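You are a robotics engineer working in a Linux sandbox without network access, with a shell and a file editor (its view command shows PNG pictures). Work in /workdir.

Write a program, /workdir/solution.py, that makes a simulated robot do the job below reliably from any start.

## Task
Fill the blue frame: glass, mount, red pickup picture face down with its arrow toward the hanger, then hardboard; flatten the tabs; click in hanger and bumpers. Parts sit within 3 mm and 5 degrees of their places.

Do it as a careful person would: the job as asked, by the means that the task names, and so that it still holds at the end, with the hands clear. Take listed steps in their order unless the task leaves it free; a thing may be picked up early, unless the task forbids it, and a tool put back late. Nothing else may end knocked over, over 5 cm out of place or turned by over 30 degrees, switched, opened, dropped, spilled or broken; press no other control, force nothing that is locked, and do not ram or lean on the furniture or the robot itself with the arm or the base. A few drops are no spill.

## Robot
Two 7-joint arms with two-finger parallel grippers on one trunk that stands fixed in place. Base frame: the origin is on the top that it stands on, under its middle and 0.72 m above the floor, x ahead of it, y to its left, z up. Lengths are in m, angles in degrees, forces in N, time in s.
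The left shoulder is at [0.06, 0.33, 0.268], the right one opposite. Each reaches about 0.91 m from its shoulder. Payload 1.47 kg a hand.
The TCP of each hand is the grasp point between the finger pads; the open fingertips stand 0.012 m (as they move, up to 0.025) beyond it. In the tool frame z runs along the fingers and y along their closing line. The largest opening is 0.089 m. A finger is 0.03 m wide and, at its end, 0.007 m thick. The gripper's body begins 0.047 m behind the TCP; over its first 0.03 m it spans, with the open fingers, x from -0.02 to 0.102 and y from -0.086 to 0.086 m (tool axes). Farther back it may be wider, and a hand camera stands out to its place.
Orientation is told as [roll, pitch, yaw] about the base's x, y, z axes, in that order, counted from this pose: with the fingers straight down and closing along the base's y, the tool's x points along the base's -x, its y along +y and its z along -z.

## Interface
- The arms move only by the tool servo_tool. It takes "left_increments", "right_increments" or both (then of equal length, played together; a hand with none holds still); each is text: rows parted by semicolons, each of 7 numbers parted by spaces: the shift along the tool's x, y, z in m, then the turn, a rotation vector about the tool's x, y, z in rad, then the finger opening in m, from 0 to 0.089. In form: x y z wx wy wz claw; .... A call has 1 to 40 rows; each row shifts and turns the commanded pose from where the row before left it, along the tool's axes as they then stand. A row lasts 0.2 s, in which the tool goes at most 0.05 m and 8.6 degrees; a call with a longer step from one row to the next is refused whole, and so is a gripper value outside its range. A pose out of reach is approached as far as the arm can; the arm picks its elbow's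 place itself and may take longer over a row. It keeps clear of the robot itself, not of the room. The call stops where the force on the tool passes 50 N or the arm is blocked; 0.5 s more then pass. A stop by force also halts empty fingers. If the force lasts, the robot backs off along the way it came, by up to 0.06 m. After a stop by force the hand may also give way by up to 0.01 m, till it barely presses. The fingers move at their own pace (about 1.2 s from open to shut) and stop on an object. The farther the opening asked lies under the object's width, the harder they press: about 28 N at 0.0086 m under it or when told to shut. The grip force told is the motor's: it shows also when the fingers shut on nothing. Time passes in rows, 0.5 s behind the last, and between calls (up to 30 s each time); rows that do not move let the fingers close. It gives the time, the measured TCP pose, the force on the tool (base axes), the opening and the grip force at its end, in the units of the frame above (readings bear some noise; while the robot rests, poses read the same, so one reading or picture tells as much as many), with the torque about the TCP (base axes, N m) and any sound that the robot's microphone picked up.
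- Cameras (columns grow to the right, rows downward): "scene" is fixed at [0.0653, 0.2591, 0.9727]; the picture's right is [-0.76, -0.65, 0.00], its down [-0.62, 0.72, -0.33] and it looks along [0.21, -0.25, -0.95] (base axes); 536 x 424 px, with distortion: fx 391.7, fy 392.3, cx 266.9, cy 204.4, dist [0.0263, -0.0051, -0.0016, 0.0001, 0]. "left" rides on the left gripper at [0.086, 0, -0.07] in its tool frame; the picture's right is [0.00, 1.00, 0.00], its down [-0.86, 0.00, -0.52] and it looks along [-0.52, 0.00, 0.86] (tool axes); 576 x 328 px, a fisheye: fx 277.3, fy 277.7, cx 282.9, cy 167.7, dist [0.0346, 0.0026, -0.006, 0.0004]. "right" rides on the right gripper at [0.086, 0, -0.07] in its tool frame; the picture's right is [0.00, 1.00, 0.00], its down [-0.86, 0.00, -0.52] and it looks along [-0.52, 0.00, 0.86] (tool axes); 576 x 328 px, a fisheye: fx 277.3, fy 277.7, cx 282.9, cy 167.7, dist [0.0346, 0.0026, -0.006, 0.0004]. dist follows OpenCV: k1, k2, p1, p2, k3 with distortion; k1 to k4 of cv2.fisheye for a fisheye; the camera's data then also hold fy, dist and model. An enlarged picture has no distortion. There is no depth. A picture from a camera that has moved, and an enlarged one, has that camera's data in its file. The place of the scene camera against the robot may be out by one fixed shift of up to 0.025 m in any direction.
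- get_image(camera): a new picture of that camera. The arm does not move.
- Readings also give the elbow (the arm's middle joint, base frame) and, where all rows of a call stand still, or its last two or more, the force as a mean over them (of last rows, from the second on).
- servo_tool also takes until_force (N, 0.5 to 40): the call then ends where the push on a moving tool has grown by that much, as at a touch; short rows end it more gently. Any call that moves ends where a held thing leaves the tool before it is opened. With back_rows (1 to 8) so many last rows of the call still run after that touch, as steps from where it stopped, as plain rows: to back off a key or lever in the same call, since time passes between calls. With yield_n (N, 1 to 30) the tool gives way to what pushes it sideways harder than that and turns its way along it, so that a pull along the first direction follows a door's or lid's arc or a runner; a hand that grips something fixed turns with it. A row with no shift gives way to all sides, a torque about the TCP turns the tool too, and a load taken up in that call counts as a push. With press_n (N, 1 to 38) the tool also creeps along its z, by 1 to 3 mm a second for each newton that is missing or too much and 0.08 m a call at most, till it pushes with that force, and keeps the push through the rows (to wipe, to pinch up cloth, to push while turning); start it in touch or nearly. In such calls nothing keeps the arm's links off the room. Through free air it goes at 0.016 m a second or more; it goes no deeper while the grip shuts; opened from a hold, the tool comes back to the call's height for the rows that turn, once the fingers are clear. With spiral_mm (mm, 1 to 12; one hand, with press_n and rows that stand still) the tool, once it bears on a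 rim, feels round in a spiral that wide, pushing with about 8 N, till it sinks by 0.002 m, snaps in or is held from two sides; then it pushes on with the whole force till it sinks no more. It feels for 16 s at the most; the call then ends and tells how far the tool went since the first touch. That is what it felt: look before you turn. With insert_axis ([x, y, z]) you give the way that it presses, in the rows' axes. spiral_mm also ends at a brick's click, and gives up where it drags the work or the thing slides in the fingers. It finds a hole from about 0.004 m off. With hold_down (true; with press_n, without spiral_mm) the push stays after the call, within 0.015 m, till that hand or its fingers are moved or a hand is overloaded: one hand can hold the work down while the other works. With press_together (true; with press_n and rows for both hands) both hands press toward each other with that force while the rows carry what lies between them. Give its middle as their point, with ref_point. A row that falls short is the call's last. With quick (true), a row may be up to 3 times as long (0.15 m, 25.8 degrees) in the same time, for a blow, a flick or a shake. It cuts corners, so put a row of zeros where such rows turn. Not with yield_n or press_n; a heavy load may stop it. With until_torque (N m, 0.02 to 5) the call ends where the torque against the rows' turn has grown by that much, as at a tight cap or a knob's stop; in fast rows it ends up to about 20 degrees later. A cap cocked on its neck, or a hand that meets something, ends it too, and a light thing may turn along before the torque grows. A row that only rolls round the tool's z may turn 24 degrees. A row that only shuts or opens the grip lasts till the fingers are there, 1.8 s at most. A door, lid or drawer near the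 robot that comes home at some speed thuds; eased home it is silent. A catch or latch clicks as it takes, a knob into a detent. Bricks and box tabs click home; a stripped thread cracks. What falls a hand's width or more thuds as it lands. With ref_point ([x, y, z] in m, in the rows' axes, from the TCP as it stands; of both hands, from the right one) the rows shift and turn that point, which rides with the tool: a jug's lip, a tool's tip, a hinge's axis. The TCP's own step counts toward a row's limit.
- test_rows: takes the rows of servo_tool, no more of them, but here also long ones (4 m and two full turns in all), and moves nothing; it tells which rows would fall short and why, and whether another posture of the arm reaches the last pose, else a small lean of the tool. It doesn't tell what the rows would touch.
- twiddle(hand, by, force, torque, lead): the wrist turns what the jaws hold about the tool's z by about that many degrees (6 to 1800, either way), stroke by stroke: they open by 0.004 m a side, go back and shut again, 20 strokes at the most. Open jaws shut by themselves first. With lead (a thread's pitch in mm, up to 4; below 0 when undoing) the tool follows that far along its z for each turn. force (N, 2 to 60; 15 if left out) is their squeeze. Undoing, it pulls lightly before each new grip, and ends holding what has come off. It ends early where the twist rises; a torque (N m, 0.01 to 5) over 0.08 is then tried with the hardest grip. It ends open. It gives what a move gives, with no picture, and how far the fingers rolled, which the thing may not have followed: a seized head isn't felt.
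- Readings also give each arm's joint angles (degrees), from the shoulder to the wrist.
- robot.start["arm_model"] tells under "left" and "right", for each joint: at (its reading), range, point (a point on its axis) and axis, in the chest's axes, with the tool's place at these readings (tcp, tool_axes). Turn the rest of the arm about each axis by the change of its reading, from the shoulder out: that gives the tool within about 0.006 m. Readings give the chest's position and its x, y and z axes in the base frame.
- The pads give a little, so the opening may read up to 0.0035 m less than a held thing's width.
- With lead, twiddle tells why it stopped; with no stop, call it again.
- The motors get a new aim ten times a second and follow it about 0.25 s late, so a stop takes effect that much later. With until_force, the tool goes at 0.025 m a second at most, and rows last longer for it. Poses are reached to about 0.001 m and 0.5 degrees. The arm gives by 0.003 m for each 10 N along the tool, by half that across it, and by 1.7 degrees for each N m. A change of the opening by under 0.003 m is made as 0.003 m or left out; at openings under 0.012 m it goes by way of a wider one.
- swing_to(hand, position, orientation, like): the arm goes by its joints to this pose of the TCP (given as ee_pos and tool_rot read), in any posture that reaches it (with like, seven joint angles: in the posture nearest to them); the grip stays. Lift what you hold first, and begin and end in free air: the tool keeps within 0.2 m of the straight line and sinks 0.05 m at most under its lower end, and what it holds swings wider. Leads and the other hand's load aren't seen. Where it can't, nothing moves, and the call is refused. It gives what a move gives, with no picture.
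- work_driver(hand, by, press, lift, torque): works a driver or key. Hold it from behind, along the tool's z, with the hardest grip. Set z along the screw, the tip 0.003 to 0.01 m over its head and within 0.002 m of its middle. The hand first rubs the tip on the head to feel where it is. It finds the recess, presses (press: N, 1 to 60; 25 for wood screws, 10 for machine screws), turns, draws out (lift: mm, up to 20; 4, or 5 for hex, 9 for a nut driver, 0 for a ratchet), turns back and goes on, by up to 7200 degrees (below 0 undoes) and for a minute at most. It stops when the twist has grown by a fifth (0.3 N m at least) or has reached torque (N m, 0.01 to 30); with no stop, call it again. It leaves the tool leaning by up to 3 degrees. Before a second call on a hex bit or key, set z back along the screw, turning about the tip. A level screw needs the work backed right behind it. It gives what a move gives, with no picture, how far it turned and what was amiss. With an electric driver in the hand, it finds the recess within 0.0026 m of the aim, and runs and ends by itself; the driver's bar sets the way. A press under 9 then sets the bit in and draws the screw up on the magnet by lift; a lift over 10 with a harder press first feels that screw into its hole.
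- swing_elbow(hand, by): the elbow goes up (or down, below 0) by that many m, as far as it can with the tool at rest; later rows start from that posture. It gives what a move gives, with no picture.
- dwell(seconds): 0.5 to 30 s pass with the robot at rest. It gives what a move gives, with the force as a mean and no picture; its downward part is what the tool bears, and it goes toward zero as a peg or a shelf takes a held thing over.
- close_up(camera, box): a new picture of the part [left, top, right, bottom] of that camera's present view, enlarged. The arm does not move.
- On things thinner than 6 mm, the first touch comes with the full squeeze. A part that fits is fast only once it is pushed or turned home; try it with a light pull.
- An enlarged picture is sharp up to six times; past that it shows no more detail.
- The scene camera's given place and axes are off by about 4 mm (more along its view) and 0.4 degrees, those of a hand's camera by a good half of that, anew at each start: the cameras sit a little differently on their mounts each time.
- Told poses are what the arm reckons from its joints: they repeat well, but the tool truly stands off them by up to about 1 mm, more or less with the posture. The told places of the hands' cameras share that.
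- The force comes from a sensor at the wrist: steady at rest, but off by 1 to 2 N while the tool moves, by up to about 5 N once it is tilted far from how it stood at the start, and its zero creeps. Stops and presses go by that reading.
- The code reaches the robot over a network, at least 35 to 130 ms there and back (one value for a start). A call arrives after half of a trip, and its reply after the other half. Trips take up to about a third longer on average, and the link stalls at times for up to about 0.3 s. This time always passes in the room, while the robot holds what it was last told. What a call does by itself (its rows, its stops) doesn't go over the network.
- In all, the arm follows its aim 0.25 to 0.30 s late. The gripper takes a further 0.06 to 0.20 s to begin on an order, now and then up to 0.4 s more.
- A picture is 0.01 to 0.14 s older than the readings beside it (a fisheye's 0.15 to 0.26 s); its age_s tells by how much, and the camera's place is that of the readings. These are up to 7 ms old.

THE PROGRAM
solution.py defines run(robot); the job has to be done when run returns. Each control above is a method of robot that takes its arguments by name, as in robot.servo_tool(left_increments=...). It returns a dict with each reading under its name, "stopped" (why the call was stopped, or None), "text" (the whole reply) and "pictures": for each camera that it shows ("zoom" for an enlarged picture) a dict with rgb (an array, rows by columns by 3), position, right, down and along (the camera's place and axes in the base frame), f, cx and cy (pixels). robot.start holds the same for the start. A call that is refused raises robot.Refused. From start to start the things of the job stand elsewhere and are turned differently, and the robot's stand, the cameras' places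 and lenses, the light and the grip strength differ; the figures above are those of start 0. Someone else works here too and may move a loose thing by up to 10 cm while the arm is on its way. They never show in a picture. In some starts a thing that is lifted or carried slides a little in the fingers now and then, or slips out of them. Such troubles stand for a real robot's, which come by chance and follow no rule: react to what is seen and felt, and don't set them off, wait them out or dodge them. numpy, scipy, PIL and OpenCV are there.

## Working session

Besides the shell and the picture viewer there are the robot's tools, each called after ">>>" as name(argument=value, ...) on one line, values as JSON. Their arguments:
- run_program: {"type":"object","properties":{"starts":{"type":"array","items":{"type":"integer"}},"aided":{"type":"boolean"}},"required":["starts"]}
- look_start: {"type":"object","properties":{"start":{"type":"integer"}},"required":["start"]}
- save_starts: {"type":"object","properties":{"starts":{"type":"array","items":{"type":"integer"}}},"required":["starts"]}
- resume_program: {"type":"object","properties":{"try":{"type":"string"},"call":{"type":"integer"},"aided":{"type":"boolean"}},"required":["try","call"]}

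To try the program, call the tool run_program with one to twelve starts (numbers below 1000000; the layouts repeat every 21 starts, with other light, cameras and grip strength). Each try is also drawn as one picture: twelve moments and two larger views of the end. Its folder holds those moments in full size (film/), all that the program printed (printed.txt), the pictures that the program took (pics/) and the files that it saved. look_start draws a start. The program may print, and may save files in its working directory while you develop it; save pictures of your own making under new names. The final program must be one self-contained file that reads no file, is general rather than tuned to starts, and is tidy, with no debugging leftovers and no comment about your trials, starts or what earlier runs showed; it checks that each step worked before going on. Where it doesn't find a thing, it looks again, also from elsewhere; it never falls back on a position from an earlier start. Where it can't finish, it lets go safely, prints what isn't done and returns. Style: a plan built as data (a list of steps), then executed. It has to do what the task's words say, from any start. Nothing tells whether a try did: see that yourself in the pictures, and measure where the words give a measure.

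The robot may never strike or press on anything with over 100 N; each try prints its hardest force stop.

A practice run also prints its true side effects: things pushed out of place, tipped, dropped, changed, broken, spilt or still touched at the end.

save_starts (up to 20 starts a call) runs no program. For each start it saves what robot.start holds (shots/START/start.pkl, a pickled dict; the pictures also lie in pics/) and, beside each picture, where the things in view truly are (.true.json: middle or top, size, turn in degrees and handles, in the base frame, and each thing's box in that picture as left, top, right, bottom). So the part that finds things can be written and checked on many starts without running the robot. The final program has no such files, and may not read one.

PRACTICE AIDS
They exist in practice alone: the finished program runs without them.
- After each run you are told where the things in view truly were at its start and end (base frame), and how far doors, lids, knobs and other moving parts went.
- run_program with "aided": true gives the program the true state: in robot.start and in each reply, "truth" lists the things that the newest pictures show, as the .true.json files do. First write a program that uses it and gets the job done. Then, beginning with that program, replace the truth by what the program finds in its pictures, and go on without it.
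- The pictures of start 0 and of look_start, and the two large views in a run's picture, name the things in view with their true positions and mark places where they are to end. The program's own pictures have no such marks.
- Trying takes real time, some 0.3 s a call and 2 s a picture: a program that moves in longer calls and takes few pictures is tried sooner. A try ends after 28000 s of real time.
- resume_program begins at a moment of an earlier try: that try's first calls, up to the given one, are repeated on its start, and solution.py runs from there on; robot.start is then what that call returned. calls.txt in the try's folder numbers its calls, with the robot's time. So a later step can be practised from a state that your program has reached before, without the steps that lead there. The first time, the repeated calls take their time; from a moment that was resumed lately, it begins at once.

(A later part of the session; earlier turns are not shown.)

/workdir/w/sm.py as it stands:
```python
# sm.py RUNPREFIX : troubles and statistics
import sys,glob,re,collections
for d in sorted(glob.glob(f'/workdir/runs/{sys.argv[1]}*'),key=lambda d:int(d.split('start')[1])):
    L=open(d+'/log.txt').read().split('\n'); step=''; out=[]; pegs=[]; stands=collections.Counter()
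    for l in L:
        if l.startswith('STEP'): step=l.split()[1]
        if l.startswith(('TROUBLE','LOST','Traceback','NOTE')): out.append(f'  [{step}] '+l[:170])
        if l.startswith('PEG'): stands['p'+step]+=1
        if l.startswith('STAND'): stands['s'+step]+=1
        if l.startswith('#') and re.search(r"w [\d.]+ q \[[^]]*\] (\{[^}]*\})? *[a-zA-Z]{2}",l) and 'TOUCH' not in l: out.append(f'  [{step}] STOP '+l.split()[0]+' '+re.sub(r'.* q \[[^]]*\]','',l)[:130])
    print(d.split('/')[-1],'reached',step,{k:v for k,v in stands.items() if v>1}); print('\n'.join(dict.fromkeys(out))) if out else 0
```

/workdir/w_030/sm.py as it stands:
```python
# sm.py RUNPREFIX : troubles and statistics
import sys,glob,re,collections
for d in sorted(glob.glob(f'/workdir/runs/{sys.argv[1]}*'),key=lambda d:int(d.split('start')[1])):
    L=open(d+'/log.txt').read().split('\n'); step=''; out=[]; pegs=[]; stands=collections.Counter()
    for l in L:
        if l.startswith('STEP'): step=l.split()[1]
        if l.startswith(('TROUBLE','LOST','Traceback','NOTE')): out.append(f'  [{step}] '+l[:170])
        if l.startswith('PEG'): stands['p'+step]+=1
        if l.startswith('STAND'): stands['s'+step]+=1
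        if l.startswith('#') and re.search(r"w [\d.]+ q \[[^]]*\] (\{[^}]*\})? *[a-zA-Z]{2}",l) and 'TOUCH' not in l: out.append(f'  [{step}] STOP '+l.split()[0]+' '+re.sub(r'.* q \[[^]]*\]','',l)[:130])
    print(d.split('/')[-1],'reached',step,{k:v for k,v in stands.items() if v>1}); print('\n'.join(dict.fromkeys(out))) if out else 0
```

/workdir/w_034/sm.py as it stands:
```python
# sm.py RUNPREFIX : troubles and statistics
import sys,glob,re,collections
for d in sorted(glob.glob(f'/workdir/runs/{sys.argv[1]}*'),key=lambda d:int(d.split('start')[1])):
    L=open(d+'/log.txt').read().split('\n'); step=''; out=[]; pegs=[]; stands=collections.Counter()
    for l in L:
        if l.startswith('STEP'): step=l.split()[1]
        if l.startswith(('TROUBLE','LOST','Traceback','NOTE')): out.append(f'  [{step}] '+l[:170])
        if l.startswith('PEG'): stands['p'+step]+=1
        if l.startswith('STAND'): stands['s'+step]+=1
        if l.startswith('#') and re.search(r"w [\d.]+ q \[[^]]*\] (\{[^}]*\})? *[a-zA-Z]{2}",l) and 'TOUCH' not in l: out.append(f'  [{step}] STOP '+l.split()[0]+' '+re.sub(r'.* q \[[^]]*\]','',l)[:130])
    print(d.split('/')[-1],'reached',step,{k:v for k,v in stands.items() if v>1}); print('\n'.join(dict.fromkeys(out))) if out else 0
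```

>>> run_program(starts=[121,117,124,105,122,125,108,111,112,113,114,115], aided=true)

```text
start 121: the program did not end by itself; ended at 95 s after 52 calls; force stops 0; side effects: none; picture: runs/043_start121/film.png
truly, at the start (base frame, m): blue frame middle [0.295, 0.01, 0.011], turned 90.0 degrees; glass pane middle [0.332, 0.285, 0.069], turned 90.0 degrees; window mount middle [0.294, 0.285, 0.069], turned 90.0 degrees; red pickup picture middle [0.256, 0.285, 0.069], turned 90.0 degrees; small hardboard back middle [0.218, 0.285, 0.069], turned 90.0 degrees; wall bumper middle [0.385, -0.16, 0.008], turned -167.0 degrees; wall bumper middle [0.222, -0.266, 0.008], turned 142.0 degrees; wall bumper middle [0.396, 0.181, 0.008], turned 170.0 degrees; wall bumper middle [0.214, -0.203, 0.008], turned 68.0 degrees; brass hanger middle [0.421, 0.003, 0.006], turned -104.0 degrees; left steel tab middle [0.295, -0.083, 0.026], turned to 100.0 degrees (shut 0.0, open 100.0); far left steel tab middle [0.227, -0.04, 0.026], turned to 100.0 degrees (shut 0.0, open 100.0); right steel tab middle [0.295, 0.103, 0.026], turned to 100.0 degrees (shut 0.0, open 100.0); far right steel tab middle [0.227, 0.06, 0.026], turned to 100.0 degrees (shut 0.0, open 100.0)
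truly, at the end (base frame, m): blue frame middle [0.295, 0.01, 0.011], turned 90.0 degrees; glass pane middle [0.332, 0.285, 0.069], turned 90.0 degrees; window mount middle [0.294, 0.285, 0.069], turned 90.0 degrees; red pickup picture middle [0.256, 0.285, 0.069], turned 90.0 degrees; small hardboard back middle [0.218, 0.285, 0.069], turned 90.0 degrees; wall bumper middle [0.385, -0.16, 0.008], turned -167.0 degrees; wall bumper middle [0.222, -0.266, 0.008], turned 142.0 degrees; wall bumper middle [0.396, 0.181, 0.008], turned 170.0 degrees; wall bumper middle [0.214, -0.203, 0.008], turned 68.0 degrees; brass hanger middle [0.421, 0.003, 0.006], turned -104.0 degrees; far right steel tab middle [0.227, 0.06, 0.026], turned to 100.0 degrees (shut 0.0, open 100.0); right steel tab middle [0.295, 0.103, 0.026], turned to 100.0 degrees (shut 0.0, open 100.0); far left steel tab middle [0.227, -0.04, 0.026], turned to 100.0 degrees (shut 0.0, open 100.0); near right steel tab middle [0.363, 0.06, 0.026], turned to 100.0 degrees (shut 0.0, open 100.0); near left steel tab middle [0.363, -0.04, 0.026], turned to 100.0 degrees (shut 0.0, open 100.0); left steel tab middle [0.295, -0.083, 0.026], turned to 100.0 degrees (shut 0.0, open 100.0)
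truly, parts that move: left steel tab turns from 0 (shut) to 100 (open) degrees: 100 at the start, 100 to 100 on the way, 100 at the end; far left steel tab turns from 0 (shut) to 100 (open) degrees: 100 at the start, 100 to 100 on the way, 100 at the end; right steel tab turns from 0 (shut) to 100 (open) degrees: 100 at the start, 100 to 100 on the way, 100 at the end; far right steel tab turns from 0 (shut) to 100 (open) degrees: 100 at the start, 100 to 100 on the way, 100 at the end; near right steel tab turns from 0 (shut) to 100 (open) degrees: 100 at the start, 100 to 100 on the way, 100 at the end; near left steel tab turns from 0 (shut) to 100 (open) degrees: 100 at the start, 100 to 100 on the way, 100 at the end

start 117: the program ran to its end; ended at 982 s after 638 calls; force stops 0; side effects: none; picture: runs/043_start117/film.png
truly, at the start (base frame, m): blue frame middle [0.296, 0.083, 0.011], turned 0.0 degrees; glass pane middle [0.332, 0.285, 0.069], turned 90.0 degrees; window mount middle [0.294, 0.285, 0.069], turned 90.0 degrees; red pickup picture middle [0.256, 0.285, 0.069], turned 90.0 degrees; small hardboard back middle [0.218, 0.285, 0.069], turned 90.0 degrees; wall bumper middle [0.13, 0.026, 0.008], turned -102.0 degrees; wall bumper middle [0.308, -0.325, 0.008], turned 93.0 degrees; wall bumper middle [0.14, -0.012, 0.008], turned 52.0 degrees; wall bumper middle [0.192, -0.217, 0.008], turned 1.0 degrees; brass hanger middle [0.371, -0.173, 0.006], turned 149.0 degrees; far right steel tab middle [0.345, 0.151, 0.026], turned to 100.0 degrees (shut 0.0, open 100.0); far left steel tab middle [0.245, 0.151, 0.026], turned to 100.0 degrees (shut 0.0, open 100.0); near right steel tab middle [0.346, 0.015,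 0.026], turned to 100.0 degrees (shut 0.0, open 100.0); near left steel tab middle [0.246, 0.015, 0.026], turned to 100.0 degrees (shut 0.0, open 100.0); left steel tab middle [0.203, 0.083, 0.026], turned to 100.0 degrees (shut 0.0, open 100.0)
truly, at the end (base frame, m): blue frame middle [0.332, 0.086, 0.011], turned 1.0 degrees; glass pane middle [0.333, 0.086, 0.011], turned 1.0 degrees; window mount middle [0.332, 0.087, 0.013], turned 1.0 degrees; red pickup picture middle [0.332, 0.087, 0.014], turned 1.0 degrees; small hardboard back middle [0.331, 0.086, 0.016], turned 1.0 degrees; wall bumper middle [0.434, 0.012, 0.021], turned -115.0 degrees; wall bumper middle [0.23, 0.16, 0.022], turned 95.0 degrees; wall bumper middle [0.232, 0.008, 0.023], turned 54.0 degrees; wall bumper middle [0.432, 0.164, 0.02], turned 9.0 degrees; brass hanger middle [0.333, 0.009, 0.022], turned -179.0 degrees; scrap tray middle [0.29, -0.5, 0.013], turned 90.0 degrees; far right steel tab middle [0.381, 0.146, 0.018], turned to -0.0 degrees (shut 0.0, open 100.0); far left steel tab middle [0.281, 0.144, 0.018], turned to -0.0 degrees (shut 0.0, open 100.0); right steel tab middle [0.416, 0.088, 0.018], turned to -0.0 degrees (shut 0.0, open 100.0)
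truly, parts that move: far right steel tab turns from 0 (shut) to 100 (open) degrees: 100 at the start, -0 to 100 on the way, -0 at the end; far left steel tab turns from 0 (shut) to 100 (open) degrees: 100 at the start, -0 to 100 on the way, -0 at the end; near right steel tab turns from 0 (shut) to 100 (open) degrees: 100 at the start, -0 to 100 on the way, -0 at the end; near left steel tab turns from 0 (shut) to 100 (open) degrees: 100 at the start, -0 to 100 on the way, -0 at the end; left steel tab turns from 0 (shut) to 100 (open) degrees: 100 at the start, 3.2 to 100 on the way, 3.2 at the end; right steel tab turns from 0 (shut) to 100 (open) degrees: 100 at the start, -0 to 100 on the way, -0 at the end

start 124: the program ran to its end; ended at 842 s after 467 calls; force stops 0; side effects: none; picture: runs/043_start124/film.png
truly, at the start (base frame, m): blue frame middle [0.26, 0.056, 0.011], turned 3.0 degrees; glass pane middle [0.332, 0.285, 0.069], turned 90.0 degrees; window mount middle [0.294, 0.285, 0.069], turned 90.0 degrees; red pickup picture middle [0.256, 0.285, 0.069], turned 90.0 degrees; small hardboard back middle [0.218, 0.285, 0.069], turned 90.0 degrees; wall bumper middle [0.297, -0.141, 0.008], turned 12.0 degrees; wall bumper middle [0.287, -0.337, 0.008], turned 87.0 degrees; wall bumper middle [0.413, -0.155, 0.008], turned -22.0 degrees; wall bumper middle [0.412, -0.279, 0.008], turned 132.0 degrees; brass hanger middle [0.206, -0.301, 0.006], turned 19.0 degrees; far right steel tab middle [0.306, 0.126, 0.026], turned to 100.0 degrees (shut 0.0, open 100.0); near right steel tab middle [0.313, -0.009, 0.026], turned to 100.0 degrees (shut 0.0, open 100.0); far left steel tab middle [0.206, 0.122, 0.026],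 turned to 100.0 degrees (shut 0.0, open 100.0); near left steel tab middle [0.213, -0.014, 0.026], turned to 100.0 degrees (shut 0.0, open 100.0); left steel tab middle [0.167, 0.052, 0.026], turned to 100.0 degrees (shut 0.0, open 100.0)
truly, at the end (base frame, m): blue frame middle [0.264, 0.059, 0.011], turned 3.0 degrees; glass pane middle [0.265, 0.059, 0.011], turned 3.0 degrees; window mount middle [0.264, 0.059, 0.013], turned 3.0 degrees; red pickup picture middle [0.265, 0.059, 0.014], turned 3.0 degrees; small hardboard back middle [0.263, 0.059, 0.016], turned 3.0 degrees; wall bumper middle [0.297, -0.141, 0.008], turned 12.0 degrees; wall bumper middle [0.287, -0.337, 0.008], turned 87.0 degrees; wall bumper middle [0.413, -0.155, 0.008], turned -22.0 degrees; wall bumper middle [0.412, -0.279, 0.008], turned 132.0 degrees; brass hanger middle [0.206, -0.301, 0.006], turned 19.0 degrees; rag middle [0.005, -0.14, 0.002], its own corners [[0.096, -0.243, 0.001], [0.115, -0.214, 0.003], [-0.101, -0.205, 0.004], [-0.112, -0.21, 0.001]], 50% lying open; near left steel tab middle [0.217, -0.003, 0.019], turned to -0.0 degrees (shut 0.0, open 100.0); left steel tab middle [0.18, 0.054, 0.019], turned to -0.0 degrees (shut 0.0, open 100.0); far left steel tab middle [0.211, 0.115, 0.019], turned to -0.0 degrees (shut 0.0, open 100.0); near right steel tab middle [0.317, 0.002, 0.019], turned to -0.0 degrees (shut 0.0, open 100.0)
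truly, parts that move: far right steel tab turns from 0 (shut) to 100 (open) degrees: 100 at the start, -0 to 100 on the way, -0 at the end; near right steel tab turns from 0 (shut) to 100 (open) degrees: 100 at the start, -0 to 100 on the way, -0 at the end; far left steel tab turns from 0 (shut) to 100 (open) degrees: 100 at the start, -0 to 100 on the way, -0 at the end; near left steel tab turns from 0 (shut) to 100 (open) degrees: 100 at the start, -0 to 100 on the way, -0 at the end; left steel tab turns from 0 (shut) to 100 (open) degrees: 100 at the start, -0 to 100 on the way, -0 at the end; right steel tab turns from 0 (shut) to 100 (open) degrees: 100 at the start, -0 to 100 on the way, -0 at the end
FAILED click in the hanger the right hand finds no free way

start 105: the program ran to its end; ended at 1248 s after 794 calls; force stops 0; side effects: none; picture: runs/043_start105/film.png
truly, at the start (base frame, m): blue frame middle [0.3, 0.075, 0.011], turned 179.0 degrees; glass pane middle [0.332, 0.285, 0.069], turned 90.0 degrees; window mount middle [0.294, 0.285, 0.069], turned 90.0 degrees; red pickup picture middle [0.256, 0.285, 0.069], turned 90.0 degrees; small hardboard back middle [0.218, 0.285, 0.069], turned 90.0 degrees; wall bumper middle [0.144, -0.129, 0.008], turned -71.0 degrees; wall bumper middle [0.31, -0.357, 0.008], turned 170.0 degrees; wall bumper middle [0.133, -0.286, 0.008], turned 4.0 degrees; wall bumper middle [0.369, -0.196, 0.008], turned 125.0 degrees; brass hanger middle [0.391, -0.161, 0.006], turned -6.0 degrees; far left steel tab middle [0.348, 0.006, 0.026], turned to 100.0 degrees (shut 0.0, open 100.0); near left steel tab middle [0.352, 0.141, 0.026], turned to 100.0 degrees (shut 0.0, open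 100.0); far right steel tab middle [0.248, 0.008, 0.026], turned to 100.0 degrees (shut 0.0, open 100.0); near right steel tab middle [0.252, 0.144, 0.026], turned to 100.0 degrees (shut 0.0, open 100.0); right steel tab middle [0.207, 0.077, 0.026], turned to 100.0 degrees (shut 0.0, open 100.0)
truly, at the end (base frame, m): blue frame middle [0.31, 0.078, 0.011], turned 179.0 degrees; glass pane middle [0.311, 0.077, 0.011], turned -1.0 degrees; window mount middle [0.31, 0.078, 0.013], turned -1.0 degrees; red pickup picture middle [0.311, 0.078, 0.014], turned 179.0 degrees; small hardboard back middle [0.309, 0.078, 0.016], turned 179.0 degrees; wall bumper middle [0.21, 0.156, 0.022], turned -71.0 degrees; wall bumper middle [0.208, 0.004, 0.023], turned 137.0 degrees; wall bumper middle [0.412, 0.153, 0.02], turned 5.0 degrees; wall bumper middle [0.41, 0.001, 0.022], turned 124.0 degrees; brass hanger middle [0.311, 0.155, 0.021], turned 179.0 degrees; scrap tray middle [0.29, -0.5, 0.013], turned 90.0 degrees; near left steel tab middle [0.361, 0.136, 0.018], turned to -0.0 degrees (shut 0.0, open 100.0); near right steel tab middle [0.261, 0.138, 0.019], turned to -0.0 degrees (shut 0.0, open 100.0); left steel tab middle [0.394, 0.077, 0.018], turned to -0.0 degrees (shut 0.0, open 100.0)
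truly, parts that move: far left steel tab turns from 0 (shut) to 100 (open) degrees: 100 at the start, -0 to 100 on the way, -0 at the end; near left steel tab turns from 0 (shut) to 100 (open) degrees: 100 at the start, -0 to 100 on the way, -0 at the end; far right steel tab turns from 0 (shut) to 100 (open) degrees: 100 at the start, -0 to 100 on the way, -0 at the end; near right steel tab turns from 0 (shut) to 100 (open) degrees: 100 at the start, -0 to 100 on the way, -0 at the end; right steel tab turns from 0 (shut) to 100 (open) degrees: 100 at the start, -0 to 100 on the way, -0 at the end; left steel tab turns from 0 (shut) to 100 (open) degrees: 100 at the start, -0 to 100 on the way, -0 at the end

start 122: the program ran to its end; ended at 934 s after 578 calls; force stops 0; side effects: none; picture: runs/043_start122/film.png
truly, at the start (base frame, m): blue frame middle [0.295, 0.01, 0.011], turned 90.0 degrees; glass pane middle [0.332, 0.285, 0.069], turned 90.0 degrees; window mount middle [0.294, 0.285, 0.069], turned 90.0 degrees; red pickup picture middle [0.256, 0.285, 0.069], turned 90.0 degrees; small hardboard back middle [0.218, 0.285, 0.069], turned 90.0 degrees; wall bumper middle [0.213, -0.376, 0.008], turned 101.0 degrees; wall bumper middle [0.189, -0.156, 0.008], turned 7.0 degrees; wall bumper middle [0.268, -0.354, 0.008], turned 39.0 degrees; wall bumper middle [0.081, 0.001, 0.008], turned 94.0 degrees; brass hanger middle [0.12, -0.044, 0.006], turned -173.0 degrees; left steel tab middle [0.295, -0.083, 0.026], turned to 100.0 degrees (shut 0.0, open 100.0); right steel tab middle [0.295, 0.103, 0.026], turned to 100.0 degrees (shut 0.0, open 100.0); far left steel tab middle [0.227, -0.04, 0.026], turned to 100.0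 degrees (shut 0.0, open 100.0); far right steel tab middle [0.227, 0.06, 0.026], turned to 100.0 degrees (shut 0.0, open 100.0)
truly, at the end (base frame, m): blue frame middle [0.301, 0.012, 0.011], turned 90.0 degrees; glass pane middle [0.302, 0.012, 0.011], turned 90.0 degrees; window mount middle [0.3, 0.012, 0.013], turned 90.0 degrees; red pickup picture middle [0.301, 0.012, 0.014], turned 90.0 degrees; small hardboard back middle [0.3, 0.012, 0.016], turned 90.0 degrees; wall bumper middle [0.224, -0.089, 0.022], turned 101.0 degrees; wall bumper middle [0.225, 0.113, 0.022], turned 8.0 degrees; wall bumper middle [0.377, 0.113, 0.022], turned 39.0 degrees; wall bumper middle [0.376, -0.089, 0.022], turned 94.0 degrees; brass hanger middle [0.378, 0.012, 0.022], turned -90.0 degrees; scrap tray middle [0.29, -0.5, 0.013], turned 90.0 degrees; right steel tab middle [0.301, 0.096, 0.019], turned to -0.0 degrees (shut 0.0, open 100.0); near right steel tab middle [0.36, 0.062, 0.019], turned to -0.0 degrees (shut 0.0, open 100.0)
truly, parts that move: left steel tab turns from 0 (shut) to 100 (open) degrees: 100 at the start, -0 to 100 on the way, -0 at the end; right steel tab turns from 0 (shut) to 100 (open) degrees: 100 at the start, -0 to 100 on the way, -0 at the end; far left steel tab turns from 0 (shut) to 100 (open) degrees: 100 at the start, -0 to 100 on the way, -0 at the end; far right steel tab turns from 0 (shut) to 100 (open) degrees: 100 at the start, -0 to 100 on the way, -0 at the end; near right steel tab turns from 0 (shut) to 100 (open) degrees: 100 at the start, -0 to 100 on the way, -0 at the end; near left steel tab turns from 0 (shut) to 100 (open) degrees: 100 at the start, -0 to 100 on the way, -0 at the end

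start 125: the program ran to its end; ended at 1004 s after 610 calls; force stops 0; side effects: none; picture: runs/043_start125/film.png
truly, at the start (base frame, m): blue frame middle [0.316, 0.021, 0.011], turned -79.0 degrees; glass pane middle [0.332, 0.285, 0.069], turned 90.0 degrees; window mount middle [0.294, 0.285, 0.069], turned 90.0 degrees; red pickup picture middle [0.256, 0.285, 0.069], turned 90.0 degrees; small hardboard back middle [0.218, 0.285, 0.069], turned 90.0 degrees; wall bumper middle [0.138, -0.091, 0.008], turned 159.0 degrees; wall bumper middle [0.177, -0.192, 0.008], turned 134.0 degrees; wall bumper middle [0.181, -0.154, 0.008], turned -23.0 degrees; wall bumper middle [0.279, -0.29, 0.008], turned -121.0 degrees; brass hanger middle [0.409, -0.17, 0.006], turned -100.0 degrees; right steel tab middle [0.333, -0.07, 0.026], turned to 100.0 degrees (shut 0.0, open 100.0); near right steel tab middle [0.258, -0.041, 0.026], turned to 100.0 degrees (shut 0.0, open 100.0); left steel tab middle [0.299, 0.112, 0.026], turned to 100.0 degrees (shut 0.0, open 100.0); far left steel tab middle [0.373, 0.083, 0.026], turned to 100.0 degrees (shut 0.0, open 100.0); near left steel tab middle [0.24, 0.058, 0.026], turned to 100.0 degrees (shut 0.0, open 100.0)
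truly, at the end (base frame, m): blue frame middle [0.32, 0.021, 0.011], turned -79.0 degrees; glass pane middle [0.321, 0.021, 0.011], turned 101.0 degrees; window mount middle [0.321, 0.021, 0.013], turned 101.0 degrees; red pickup picture middle [0.321, 0.022, 0.014], turned -79.0 degrees; small hardboard back middle [0.32, 0.02, 0.016], turned 102.0 degrees; wall bumper middle [0.226, 0.105, 0.022], turned 155.0 degrees; wall bumper middle [0.266, -0.093, 0.022], turned 131.0 degrees; wall bumper middle [0.375, 0.135, 0.022], turned 52.0 degrees; wall bumper middle [0.415, -0.063, 0.022], turned -125.0 degrees; brass hanger middle [0.245, 0.005, 0.022], turned 101.0 degrees; scrap tray middle [0.29, -0.5, 0.013], turned 90.0 degrees; left steel tab middle [0.304, 0.103, 0.019], turned to -0.0 degrees (shut 0.0, open 100.0); far left steel tab middle [0.368, 0.081, 0.019], turned to -0.0 degrees (shut 0.0, open 100.0)
truly, parts that move: right steel tab turns from 0 (shut) to 100 (open) degrees: 100 at the start, -0 to 100 on the way, -0 at the end; near right steel tab turns from 0 (shut) to 100 (open) degrees: 100 at the start, -0 to 100 on the way, -0 at the end; left steel tab turns from 0 (shut) to 100 (open) degrees: 100 at the start, -0 to 100 on the way, -0 at the end; far left steel tab turns from 0 (shut) to 100 (open) degrees: 100 at the start, -0 to 100 on the way, -0 at the end; near left steel tab turns from 0 (shut) to 100 (open) degrees: 100 at the start, -0 to 100 on the way, -0 at the end; far right steel tab turns from 0 (shut) to 100 (open) degrees: 100 at the start, -0 to 100 on the way, -0 at the end

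start 108: the program ran to its end; ended at 883 s after 545 calls; force stops 0; side effects: none; picture: runs/043_start108/film.png
truly, at the start (base frame, m): blue frame middle [0.295, 0.01, 0.011], turned 90.0 degrees; glass pane middle [0.332, 0.285, 0.069], turned 90.0 degrees; window mount middle [0.294, 0.285, 0.069], turned 90.0 degrees; red pickup picture middle [0.256, 0.285, 0.069], turned 90.0 degrees; small hardboard back middle [0.218, 0.285, 0.069], turned 90.0 degrees; wall bumper middle [0.18, 0.037, 0.008], turned -172.0 degrees; wall bumper middle [0.424, -0.145, 0.008], turned -40.0 degrees; wall bumper middle [0.379, -0.148, 0.008], turned -78.0 degrees; wall bumper middle [0.292, -0.309, 0.008], turned -168.0 degrees; brass hanger middle [0.127, -0.254, 0.006], turned 106.0 degrees; left steel tab middle [0.295, -0.083, 0.026], turned to 100.0 degrees (shut 0.0, open 100.0); right steel tab middle [0.295, 0.103, 0.026], turned to 100.0 degrees (shut 0.0, open 100.0); far left steel tab middle [0.227, -0.04, 0.026], turned to 100.0 degrees (shut 0.0, open 100.0); far right steel tab middle [0.227, 0.06, 0.026], turned to 100.0 degrees (shut 0.0, open 100.0)
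truly, at the end (base frame, m): blue frame middle [0.3, 0.011, 0.011], turned 90.0 degrees; glass pane middle [0.3, 0.011, 0.011], turned 90.0 degrees; window mount middle [0.3, 0.011, 0.013], turned 90.0 degrees; red pickup picture middle [0.301, 0.011, 0.014], turned 90.0 degrees; small hardboard back middle [0.299, 0.011, 0.016], turned 90.0 degrees; wall bumper middle [0.375, -0.091, 0.022], turned -173.0 degrees; wall bumper middle [0.223, -0.09, 0.022], turned -40.0 degrees; wall bumper middle [0.224, 0.112, 0.022], turned -78.0 degrees; wall bumper middle [0.376, 0.111, 0.022], turned -168.0 degrees; brass hanger middle [0.377, 0.01, 0.022], turned 90.0 degrees; scrap tray middle [0.29, -0.5, 0.013], turned 90.0 degrees; right steel tab middle [0.3, 0.095, 0.019], turned to -0.0 degrees (shut 0.0, open 100.0)
truly, parts that move: left steel tab turns from 0 (shut) to 100 (open) degrees: 100 at the start, -0 to 100 on the way, -0 at the end; right steel tab turns from 0 (shut) to 100 (open) degrees: 100 at the start, -0 to 100 on the way, -0 at the end; far left steel tab turns from 0 (shut) to 100 (open) degrees: 100 at the start, -0 to 100 on the way, -0 at the end; far right steel tab turns from 0 (shut) to 100 (open) degrees: 100 at the start, -0 to 100 on the way, -0 at the end; near right steel tab turns from 0 (shut) to 100 (open) degrees: 100 at the start, -0 to 100 on the way, -0 at the end; near left steel tab turns from 0 (shut) to 100 (open) degrees: 100 at the start, -0 to 100 on the way, -0 at the end

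start 111: the program ran to its end; ended at 842 s after 532 calls; force stops 0; side effects: none; picture: runs/043_start111/film.png
truly, at the start (base frame, m): blue frame middle [0.295, 0.01, 0.011], turned 90.0 degrees; glass pane middle [0.332, 0.285, 0.069], turned 90.0 degrees; window mount middle [0.294, 0.285, 0.069], turned 90.0 degrees; red pickup picture middle [0.256, 0.285, 0.069], turned 90.0 degrees; small hardboard back middle [0.218, 0.285, 0.069], turned 90.0 degrees; wall bumper middle [0.166, -0.153, 0.008], turned -147.0 degrees; wall bumper middle [0.433, -0.025, 0.008], turned 64.0 degrees; wall bumper middle [0.336, -0.334, 0.008], turned 132.0 degrees; wall bumper middle [0.157, -0.104, 0.008], turned 4.0 degrees; brass hanger middle [0.131, 0.0, 0.006], turned -109.0 degrees; left steel tab middle [0.295, -0.083, 0.026], turned to 100.0 degrees (shut 0.0, open 100.0); far left steel tab middle [0.227, -0.04, 0.026], turned to 100.0 degrees (shut 0.0, open 100.0); right steel tab middle [0.295, 0.103, 0.026], turned to 100.0 degrees (shut 0.0, open 100.0); far right steel tab middle [0.227, 0.06, 0.026], turned to 100.0 degrees (shut 0.0, open 100.0)
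truly, at the end (base frame, m): blue frame middle [0.299, 0.011, 0.011], turned 90.0 degrees; glass pane middle [0.299, 0.011, 0.011], turned 90.0 degrees; window mount middle [0.298, 0.011, 0.013], turned 90.0 degrees; red pickup picture middle [0.298, 0.012, 0.014], turned 90.0 degrees; small hardboard back middle [0.299, 0.012, 0.016], turned 90.0 degrees; wall bumper middle [0.376, 0.112, 0.022], turned -148.0 degrees; wall bumper middle [0.222, -0.089, 0.022], turned 63.0 degrees; wall bumper middle [0.224, 0.113, 0.022], turned 132.0 degrees; wall bumper middle [0.374, -0.09, 0.022], turned 4.0 degrees; brass hanger middle [0.376, 0.011, 0.022], turned 90.0 degrees; scrap tray middle [0.29, -0.5, 0.013], turned 90.0 degrees; right steel tab middle [0.3, 0.095, 0.019], turned to -0.0 degrees (shut 0.0, open 100.0)
truly, parts that move: left steel tab turns from 0 (shut) to 100 (open) degrees: 100 at the start, -0 to 100 on the way, -0 at the end; far left steel tab turns from 0 (shut) to 100 (open) degrees: 100 at the start, -0 to 100 on the way, -0 at the end; right steel tab turns from 0 (shut) to 100 (open) degrees: 100 at the start, -0 to 100 on the way, -0 at the end; far right steel tab turns from 0 (shut) to 100 (open) degrees: 100 at the start, -0 to 100 on the way, -0 at the end; near left steel tab turns from 0 (shut) to 100 (open) degrees: 100 at the start, -0 to 100 on the way, -0 at the end; near right steel tab turns from 0 (shut) to 100 (open) degrees: 100 at the start, -0 to 100 on the way, -0 at the end

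start 112: the program ran to its end; ended at 946 s after 570 calls; force stops 0; side effects: none; picture: runs/043_start112/film.png
truly, at the start (base frame, m): blue frame middle [0.253, 0.031, 0.011], turned 92.0 degrees; glass pane middle [0.332, 0.285, 0.069], turned 90.0 degrees; window mount middle [0.294, 0.285, 0.069], turned 90.0 degrees; red pickup picture middle [0.256, 0.285, 0.069], turned 90.0 degrees; small hardboard back middle [0.218, 0.285, 0.069], turned 90.0 degrees; wall bumper middle [0.388, -0.196, 0.008], turned 74.0 degrees; wall bumper middle [0.388, 0.003, 0.01], turned -68.0 degrees; wall bumper middle [0.435, 0.18, 0.008], turned 107.0 degrees; wall bumper middle [0.422, 0.025, 0.008], turned -17.0 degrees; brass hanger middle [0.372, -0.303, 0.006], turned -53.0 degrees; left steel tab middle [0.256, -0.062, 0.026], turned to 100.0 degrees (shut 0.0, open 100.0); far left steel tab middle [0.187, -0.022, 0.026], turned to 100.0 degrees (shut 0.0, open 100.0); right steel tab middle [0.25, 0.123, 0.026], turned to 100.0 degrees (shut 0.0, open 100.0); far right steel tab middle [0.183, 0.078, 0.026], turned to 100.0 degrees (shut 0.0, open 100.0)
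truly, at the end (base frame, m): blue frame middle [0.257, 0.03, 0.011], turned 92.0 degrees; glass pane middle [0.258, 0.03, 0.011], turned 92.0 degrees; window mount middle [0.257, 0.029, 0.013], turned 92.0 degrees; red pickup picture middle [0.257, 0.031, 0.014], turned 92.0 degrees; small hardboard back middle [0.256, 0.03, 0.016], turned 92.0 degrees; wall bumper middle [0.337, -0.068, 0.022], turned 77.0 degrees; wall bumper middle [0.177, 0.128, 0.022], turned 10.0 degrees; wall bumper middle [0.185, -0.074, 0.022], turned 109.0 degrees; wall bumper middle [0.329, 0.133, 0.022], turned -15.0 degrees; brass hanger middle [0.334, 0.033, 0.022], turned 92.0 degrees; scrap tray middle [0.29, -0.5, 0.013], turned 90.0 degrees; right steel tab middle [0.254, 0.114, 0.019], turned to -0.0 degrees (shut 0.0, open 100.0); near right steel tab middle [0.314, 0.082, 0.019], turned to -0.0 degrees (shut 0.0, open 100.0)
truly, parts that move: left steel tab turns from 0 (shut) to 100 (open) degrees: 100 at the start, -0 to 100 on the way, -0 at the end; far left steel tab turns from 0 (shut) to 100 (open) degrees: 100 at the start, -0 to 100 on the way, -0 at the end; right steel tab turns from 0 (shut) to 100 (open) degrees: 100 at the start, -0 to 100 on the way, -0 at the end; far right steel tab turns from 0 (shut) to 100 (open) degrees: 100 at the start, -0 to 100 on the way, -0 at the end; near left steel tab turns from 0 (shut) to 100 (open) degrees: 100 at the start, 100 to 100 on the way, 100 at the end; near right steel tab turns from 0 (shut) to 100 (open) degrees: 100 at the start, -0 to 100 on the way, -0 at the end

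start 113: the program ran to its end; ended at 1043 s after 619 calls; force stops 0; side effects: none; picture: runs/043_start113/film.png
truly, at the start (base frame, m): blue frame middle [0.257, 0.042, 0.011], turned 108.0 degrees; glass pane middle [0.332, 0.285, 0.069], turned 90.0 degrees; window mount middle [0.294, 0.285, 0.069], turned 90.0 degrees; red pickup picture middle [0.256, 0.285, 0.069], turned 90.0 degrees; small hardboard back middle [0.218, 0.285, 0.069], turned 90.0 degrees; wall bumper middle [0.356, -0.145, 0.008], turned -139.0 degrees; wall bumper middle [0.28, -0.369, 0.008], turned -67.0 degrees; wall bumper middle [0.396, -0.19, 0.008], turned 101.0 degrees; wall bumper middle [0.399, -0.232, 0.008], turned -173.0 degrees; brass hanger middle [0.169, -0.224, 0.006], turned -127.0 degrees; left steel tab middle [0.285, -0.047, 0.026], turned to 100.0 degrees (shut 0.0, open 100.0); near left steel tab middle [0.337, 0.014, 0.026], turned to 100.0 degrees (shut 0.0, open 100.0); near right steel tab middle [0.307, 0.11, 0.026], turned to 100.0 degrees (shut 0.0, open 100.0); right steel tab middle [0.229, 0.13, 0.026], turned to 100.0 degrees (shut 0.0, open 100.0); far left steel tab middle [0.208, -0.026, 0.026], turned to 100.0 degrees (shut 0.0, open 100.0); far right steel tab middle [0.177, 0.069, 0.026], turned to 100.0 degrees (shut 0.0, open 100.0)
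truly, at the end (base frame, m): blue frame middle [0.261, 0.042, 0.011], turned 108.0 degrees; glass pane middle [0.262, 0.043, 0.011], turned 108.0 degrees; window mount middle [0.26, 0.042, 0.013], turned 108.0 degrees; red pickup picture middle [0.261, 0.041, 0.014], turned 108.0 degrees; small hardboard back middle [0.261, 0.042, 0.016], turned 108.0 degrees; wall bumper middle [0.219, -0.078, 0.022], turned 52.0 degrees; wall bumper middle [0.364, -0.032, 0.022], turned -133.0 degrees; wall bumper middle [0.303, 0.161, 0.022], turned 103.0 degrees; wall bumper middle [0.158, 0.115, 0.022], turned -170.0 degrees; brass hanger middle [0.335, 0.065, 0.022], turned 108.0 degrees; scrap tray middle [0.29, -0.5, 0.013], turned 90.0 degrees; near right steel tab middle [0.302, 0.107, 0.019], turned to -0.0 degrees (shut 0.0, open 100.0); right steel tab middle [0.236, 0.122, 0.019], turned to -0.0 degrees (shut 0.0, open 100.0)
truly, parts that move: left steel tab turns from 0 (shut) to 100 (open) degrees: 100 at the start, -0 to 100 on the way, -0 at the end; near left steel tab turns from 0 (shut) to 100 (open) degrees: 100 at the start, -0 to 100 on the way, -0 at the end; near right steel tab turns from 0 (shut) to 100 (open) degrees: 100 at the start, -0 to 100 on the way, -0 at the end; right steel tab turns from 0 (shut) to 100 (open) degrees: 100 at the start, 0 to 100 on the way, -0 at the end; far left steel tab turns from 0 (shut) to 100 (open) degrees: 100 at the start, -0 to 100 on the way, -0 at the end; far right steel tab turns from 0 (shut) to 100 (open) degrees: 100 at the start, -0 to 100 on the way, -0 at the end

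start 114: the program ran to its end; ended at 829 s after 508 calls; force stops 0; side effects: none; picture: runs/043_start114/film.png
truly, at the start (base frame, m): blue frame middle [0.323, 0.05, 0.011], turned -88.0 degrees; glass pane middle [0.332, 0.285, 0.069], turned 90.0 degrees; window mount middle [0.294, 0.285, 0.069], turned 90.0 degrees; red pickup picture middle [0.256, 0.285, 0.069], turned 90.0 degrees; small hardboard back middle [0.218, 0.285, 0.069], turned 90.0 degrees; wall bumper middle [0.231, -0.098, 0.01], turned -132.0 degrees; wall bumper middle [0.282, -0.293, 0.008], turned 58.0 degrees; wall bumper middle [0.396, -0.228, 0.008], turned 28.0 degrees; wall bumper middle [0.155, -0.057, 0.008], turned 102.0 degrees; brass hanger middle [0.395, -0.177, 0.006], turned -116.0 degrees; right steel tab middle [0.326, -0.043, 0.026], turned to 100.0 degrees (shut 0.0, open 100.0); left steel tab middle [0.319, 0.142, 0.026], turned to 100.0 degrees (shut 0.0, open 100.0); near right steel tab middle [0.257, -0.003, 0.026], turned to 100.0 degrees (shut 0.0, open 100.0); near left steel tab middle [0.253, 0.097, 0.026], turned to 100.0 degrees (shut 0.0, open 100.0)
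truly, at the end (base frame, m): blue frame middle [0.331, 0.052, 0.011], turned -87.0 degrees; glass pane middle [0.332, 0.053, 0.011], turned -87.0 degrees; window mount middle [0.331, 0.053, 0.013], turned -87.0 degrees; red pickup picture middle [0.331, 0.052, 0.014], turned -87.0 degrees; small hardboard back middle [0.33, 0.052, 0.016], turned -87.0 degrees; wall bumper middle [0.402, 0.156, 0.022], turned -131.0 degrees; wall bumper middle [0.26, -0.052, 0.022], turned 61.0 degrees; wall bumper middle [0.412, -0.045, 0.022], turned 30.0 degrees; wall bumper middle [0.251, 0.149, 0.022], turned 104.0 degrees; brass hanger middle [0.254, 0.048, 0.022], turned 93.0 degrees; scrap tray middle [0.29, -0.5, 0.013], turned 90.0 degrees; left steel tab middle [0.327, 0.136, 0.019], turned to -0.0 degrees (shut 0.0, open 100.0); far left steel tab middle [0.388, 0.105, 0.019], turned to -0.0 degrees (shut 0.0, open 100.0); near left steel tab middle [0.27, 0.099, 0.019], turned to -0.0 degrees (shut 0.0, open 100.0)
truly, parts that move: right steel tab turns from 0 (shut) to 100 (open) degrees: 100 at the start, -0 to 100 on the way, -0 at the end; left steel tab turns from 0 (shut) to 100 (open) degrees: 100 at the start, -0 to 100 on the way, -0 at the end; near right steel tab turns from 0 (shut) to 100 (open) degrees: 100 at the start, -0 to 100 on the way, -0 at the end; near left steel tab turns from 0 (shut) to 100 (open) degrees: 100 at the start, -0 to 100 on the way, -0 at the end; far left steel tab turns from 0 (shut) to 100 (open) degrees: 100 at the start, -0 to 100 on the way, -0 at the end; far right steel tab turns from 0 (shut) to 100 (open) degrees: 100 at the start, -0 to 100 on the way, -0 at the end

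start 115: the program ran to its end; ended at 893 s after 564 calls; force stops 0; side effects: none; picture: runs/043_start115/film.png
truly, at the start (base frame, m): blue frame middle [0.296, 0.061, 0.011], turned 168.0 degrees; glass pane middle [0.332, 0.285, 0.069], turned 90.0 degrees; window mount middle [0.294, 0.285, 0.069], turned 90.0 degrees; red pickup picture middle [0.256, 0.285, 0.069], turned 90.0 degrees; small hardboard back middle [0.218, 0.285, 0.069], turned 90.0 degrees; wall bumper middle [0.421, -0.176, 0.008], turned 139.0 degrees; wall bumper middle [0.147, -0.102, 0.008], turned 44.0 degrees; wall bumper middle [0.155, -0.144, 0.008], turned -110.0 degrees; wall bumper middle [0.376, -0.327, 0.008], turned 97.0 degrees; brass hanger middle [0.151, -0.242, 0.006], turned 82.0 degrees; far left steel tab middle [0.33, -0.016, 0.026], turned to 100.0 degrees (shut 0.0, open 100.0); near left steel tab middle [0.359, 0.117, 0.026], turned to 100.0 degrees (shut 0.0, open 100.0); far right steel tab middle [0.232, 0.006, 0.026], turned to 100.0 degrees (shut 0.0, open 100.0); near right steel tab middle [0.262, 0.138, 0.026], turned to 100.0 degrees (shut 0.0, open 100.0); right steel tab middle [0.205, 0.081, 0.026], turned to 100.0 degrees (shut 0.0, open 100.0)
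truly, at the end (base frame, m): blue frame middle [0.303, 0.064, 0.011], turned 168.0 degrees; glass pane middle [0.304, 0.064, 0.011], turned -12.0 degrees; window mount middle [0.303, 0.064, 0.013], turned 168.0 degrees; red pickup picture middle [0.302, 0.064, 0.014], turned 168.0 degrees; small hardboard back middle [0.303, 0.064, 0.016], turned 168.0 degrees; wall bumper middle [0.189, 0.01, 0.022], turned 157.0 degrees; wall bumper middle [0.418, 0.117, 0.022], turned 46.0 degrees; wall bumper middle [0.22, 0.159, 0.022], turned -108.0 degrees; wall bumper middle [0.386, -0.031, 0.022], turned 85.0 degrees; brass hanger middle [0.319, 0.139, 0.022], turned 168.0 degrees; scrap tray middle [0.29, -0.5, 0.013], turned 90.0 degrees; near left steel tab middle [0.364, 0.111, 0.019], turned to -0.0 degrees (shut 0.0, open 100.0); near right steel tab middle [0.266, 0.132, 0.019], turned to -0.0 degrees (shut 0.0, open 100.0)
truly, parts that move: far left steel tab turns from 0 (shut) to 100 (open) degrees: 100 at the start, -0 to 100 on the way, -0 at the end; near left steel tab turns from 0 (shut) to 100 (open) degrees: 100 at the start, -0 to 100 on the way, -0 at the end; far right steel tab turns from 0 (shut) to 100 (open) degrees: 100 at the start, -0 to 100 on the way, -0 at the end; near right steel tab turns from 0 (shut) to 100 (open) degrees: 100 at the start, -0 to 100 on the way, -0 at the end; right steel tab turns from 0 (shut) to 100 (open) degrees: 100 at the start, -0 to 100 on the way, -0 at the end; left steel tab turns from 0 (shut) to 100 (open) degrees: 100 at the start, -0 to 100 on the way, -0 at the end
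```

```bash
cd /workdir; python w/sm.py 043
```

```text
043_start105 reached 16 {'s5': 3}
  [14] TROUBLE the bumper is no longer there call 525 ['click_in', 'fetch_part', 'pick_part', 'with_either_arm', '<lambda>', 'take', 'require']
  [14] TROUBLE the fingers did not close on the bumper call 572 ['click_in', 'fetch_part', 'pick_part', 'with_either_arm', '<lambda>', 'take']
  [14] TROUBLE the fingers did not close on the bumper call 619 ['click_in', 'fetch_part', 'pick_part', 'with_either_arm', '<lambda>', 'take']
043_start108 reached 16 {}
043_start111 reached 16 {}
043_start112 reached 16 {}
  [14] TROUBLE no bumper is where one seemed to be call 444 ['click_in', 'fetch_part', 'pick_part']
043_start113 reached 16 {}
  [12] TROUBLE the fingers did not close on the bumper call 386 ['click_in', 'fetch_part', 'pick_part', 'with_either_arm', '<lambda>', 'take']
043_start114 reached 16 {}
043_start115 reached 16 {'s5': 2}
043_start117 reached 16 {'s9': 3}
  [10] TROUBLE the right hand did not get through: it fell short call 300 ['flatten_tabs', 'fold_tab', 'move']
  [10] TROUBLE the right hand did not get through: it fell short call 332 ['flatten_tabs', 'fold_tab', 'move']
  [10] TROUBLE not all tabs lie flat call 381 ['flatten_tabs', 'require']
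043_start121 reached 3 {}
043_start122 reached 16 {'p11': 7, 'p12': 3}
043_start124 reached 11 {'s6': 2, 's7': 5, 's9': 3}
  [11] TROUBLE no hanger is where one seemed to be call 339 ['click_in', 'fetch_part', 'pick_part']
  [11] TROUBLE no hanger is where one seemed to be call 376 ['click_in', 'fetch_part', 'pick_part']
  [11] TROUBLE no hanger is where one seemed to be call 422 ['click_in', 'fetch_part', 'pick_part']
  [11] TROUBLE no hanger is where one seemed to be call 463 ['click_in', 'fetch_part', 'pick_part']
  [11] TROUBLE the right hand finds no free way call 464 ['recover', 'with_either_arm', 'park', 'approach']
  [11] TROUBLE the right hand finds no free way call 465 ['recover', 'with_either_arm', 'park', 'approach']
043_start125 reached 16 {'s5': 3}
  [14] TROUBLE the fingers did not close on the bumper call 451 ['click_in', 'fetch_part', 'pick_part', 'with_either_arm', '<lambda>', 'take']
```

```bash
cd /workdir && ls && ls w && wc -l w/core.py w/see.py w/arm.py w/job.py w/parts.py w/final.py w/dev.py w/main_final.py && ls runs | tail -20
```

```text
pics
runs
shots
solution.py
start0
w
w_030
w_034
w_043
a1.py
a10.py
a11.py
a12.py
a13.py
a14.py
a2.py
a3.py
a4.py
a5.py
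a6.py
a7.py
a8.py
a9.py
ana1.py
ana2.py
ana3.py
ana4.py
arm.py
arm0.py
base.py
build.py
c1.py
c2.py
cal.pkl
core.py
dev.py
e1.py
e10.py
e11.py
e12.py
e13.py
e14.py
e15.py
e16.py
e2.py
e3.py
e4.py
e5.py
e6.py
e7.py
e8.py
e9.py
ed.py
final.py
job.py
kin.py
lg.sh
m0.png
m1.png
m1.py
m10.py
m11.py
m12.py
m1a.txt
m1b.txt
m2.png
m2.py
m3.png
m3.py
m4.py
m4a.txt
m4b.txt
m5.py
m6.py
m7.py
m8.py
m9.py
main_dev.py
main_final.py
mock.py
mont.py
mont2.py
o1.txt
o2.txt
off.py
p1.py
p2.py
p3.py
p4.py
p5.py
parts.py
pk.py
see.py
sm.py
t.png
t1.py
t2.png
t52.png
t66.png
t80.png
tile.py
x1.py
x2.py
x3.py
y1.py
y2.py
y3.py
y4.py
y5.py
y6.py
y7.py
  248 w/core.py
  347 w/see.py
  369 w/arm.py
  359 w/job.py
  322 w/parts.py
   75 w/final.py
   47 w/dev.py
   11 w/main_final.py
 1778 total
042_start85
042_start86
042_start88
042_start89
042_start95
042_start96
042_start97
042_start98
043_start105
043_start108
043_start111
043_start112
043_start113
043_start114
043_start115
043_start117
043_start121
043_start122
043_start124
043_start125
```

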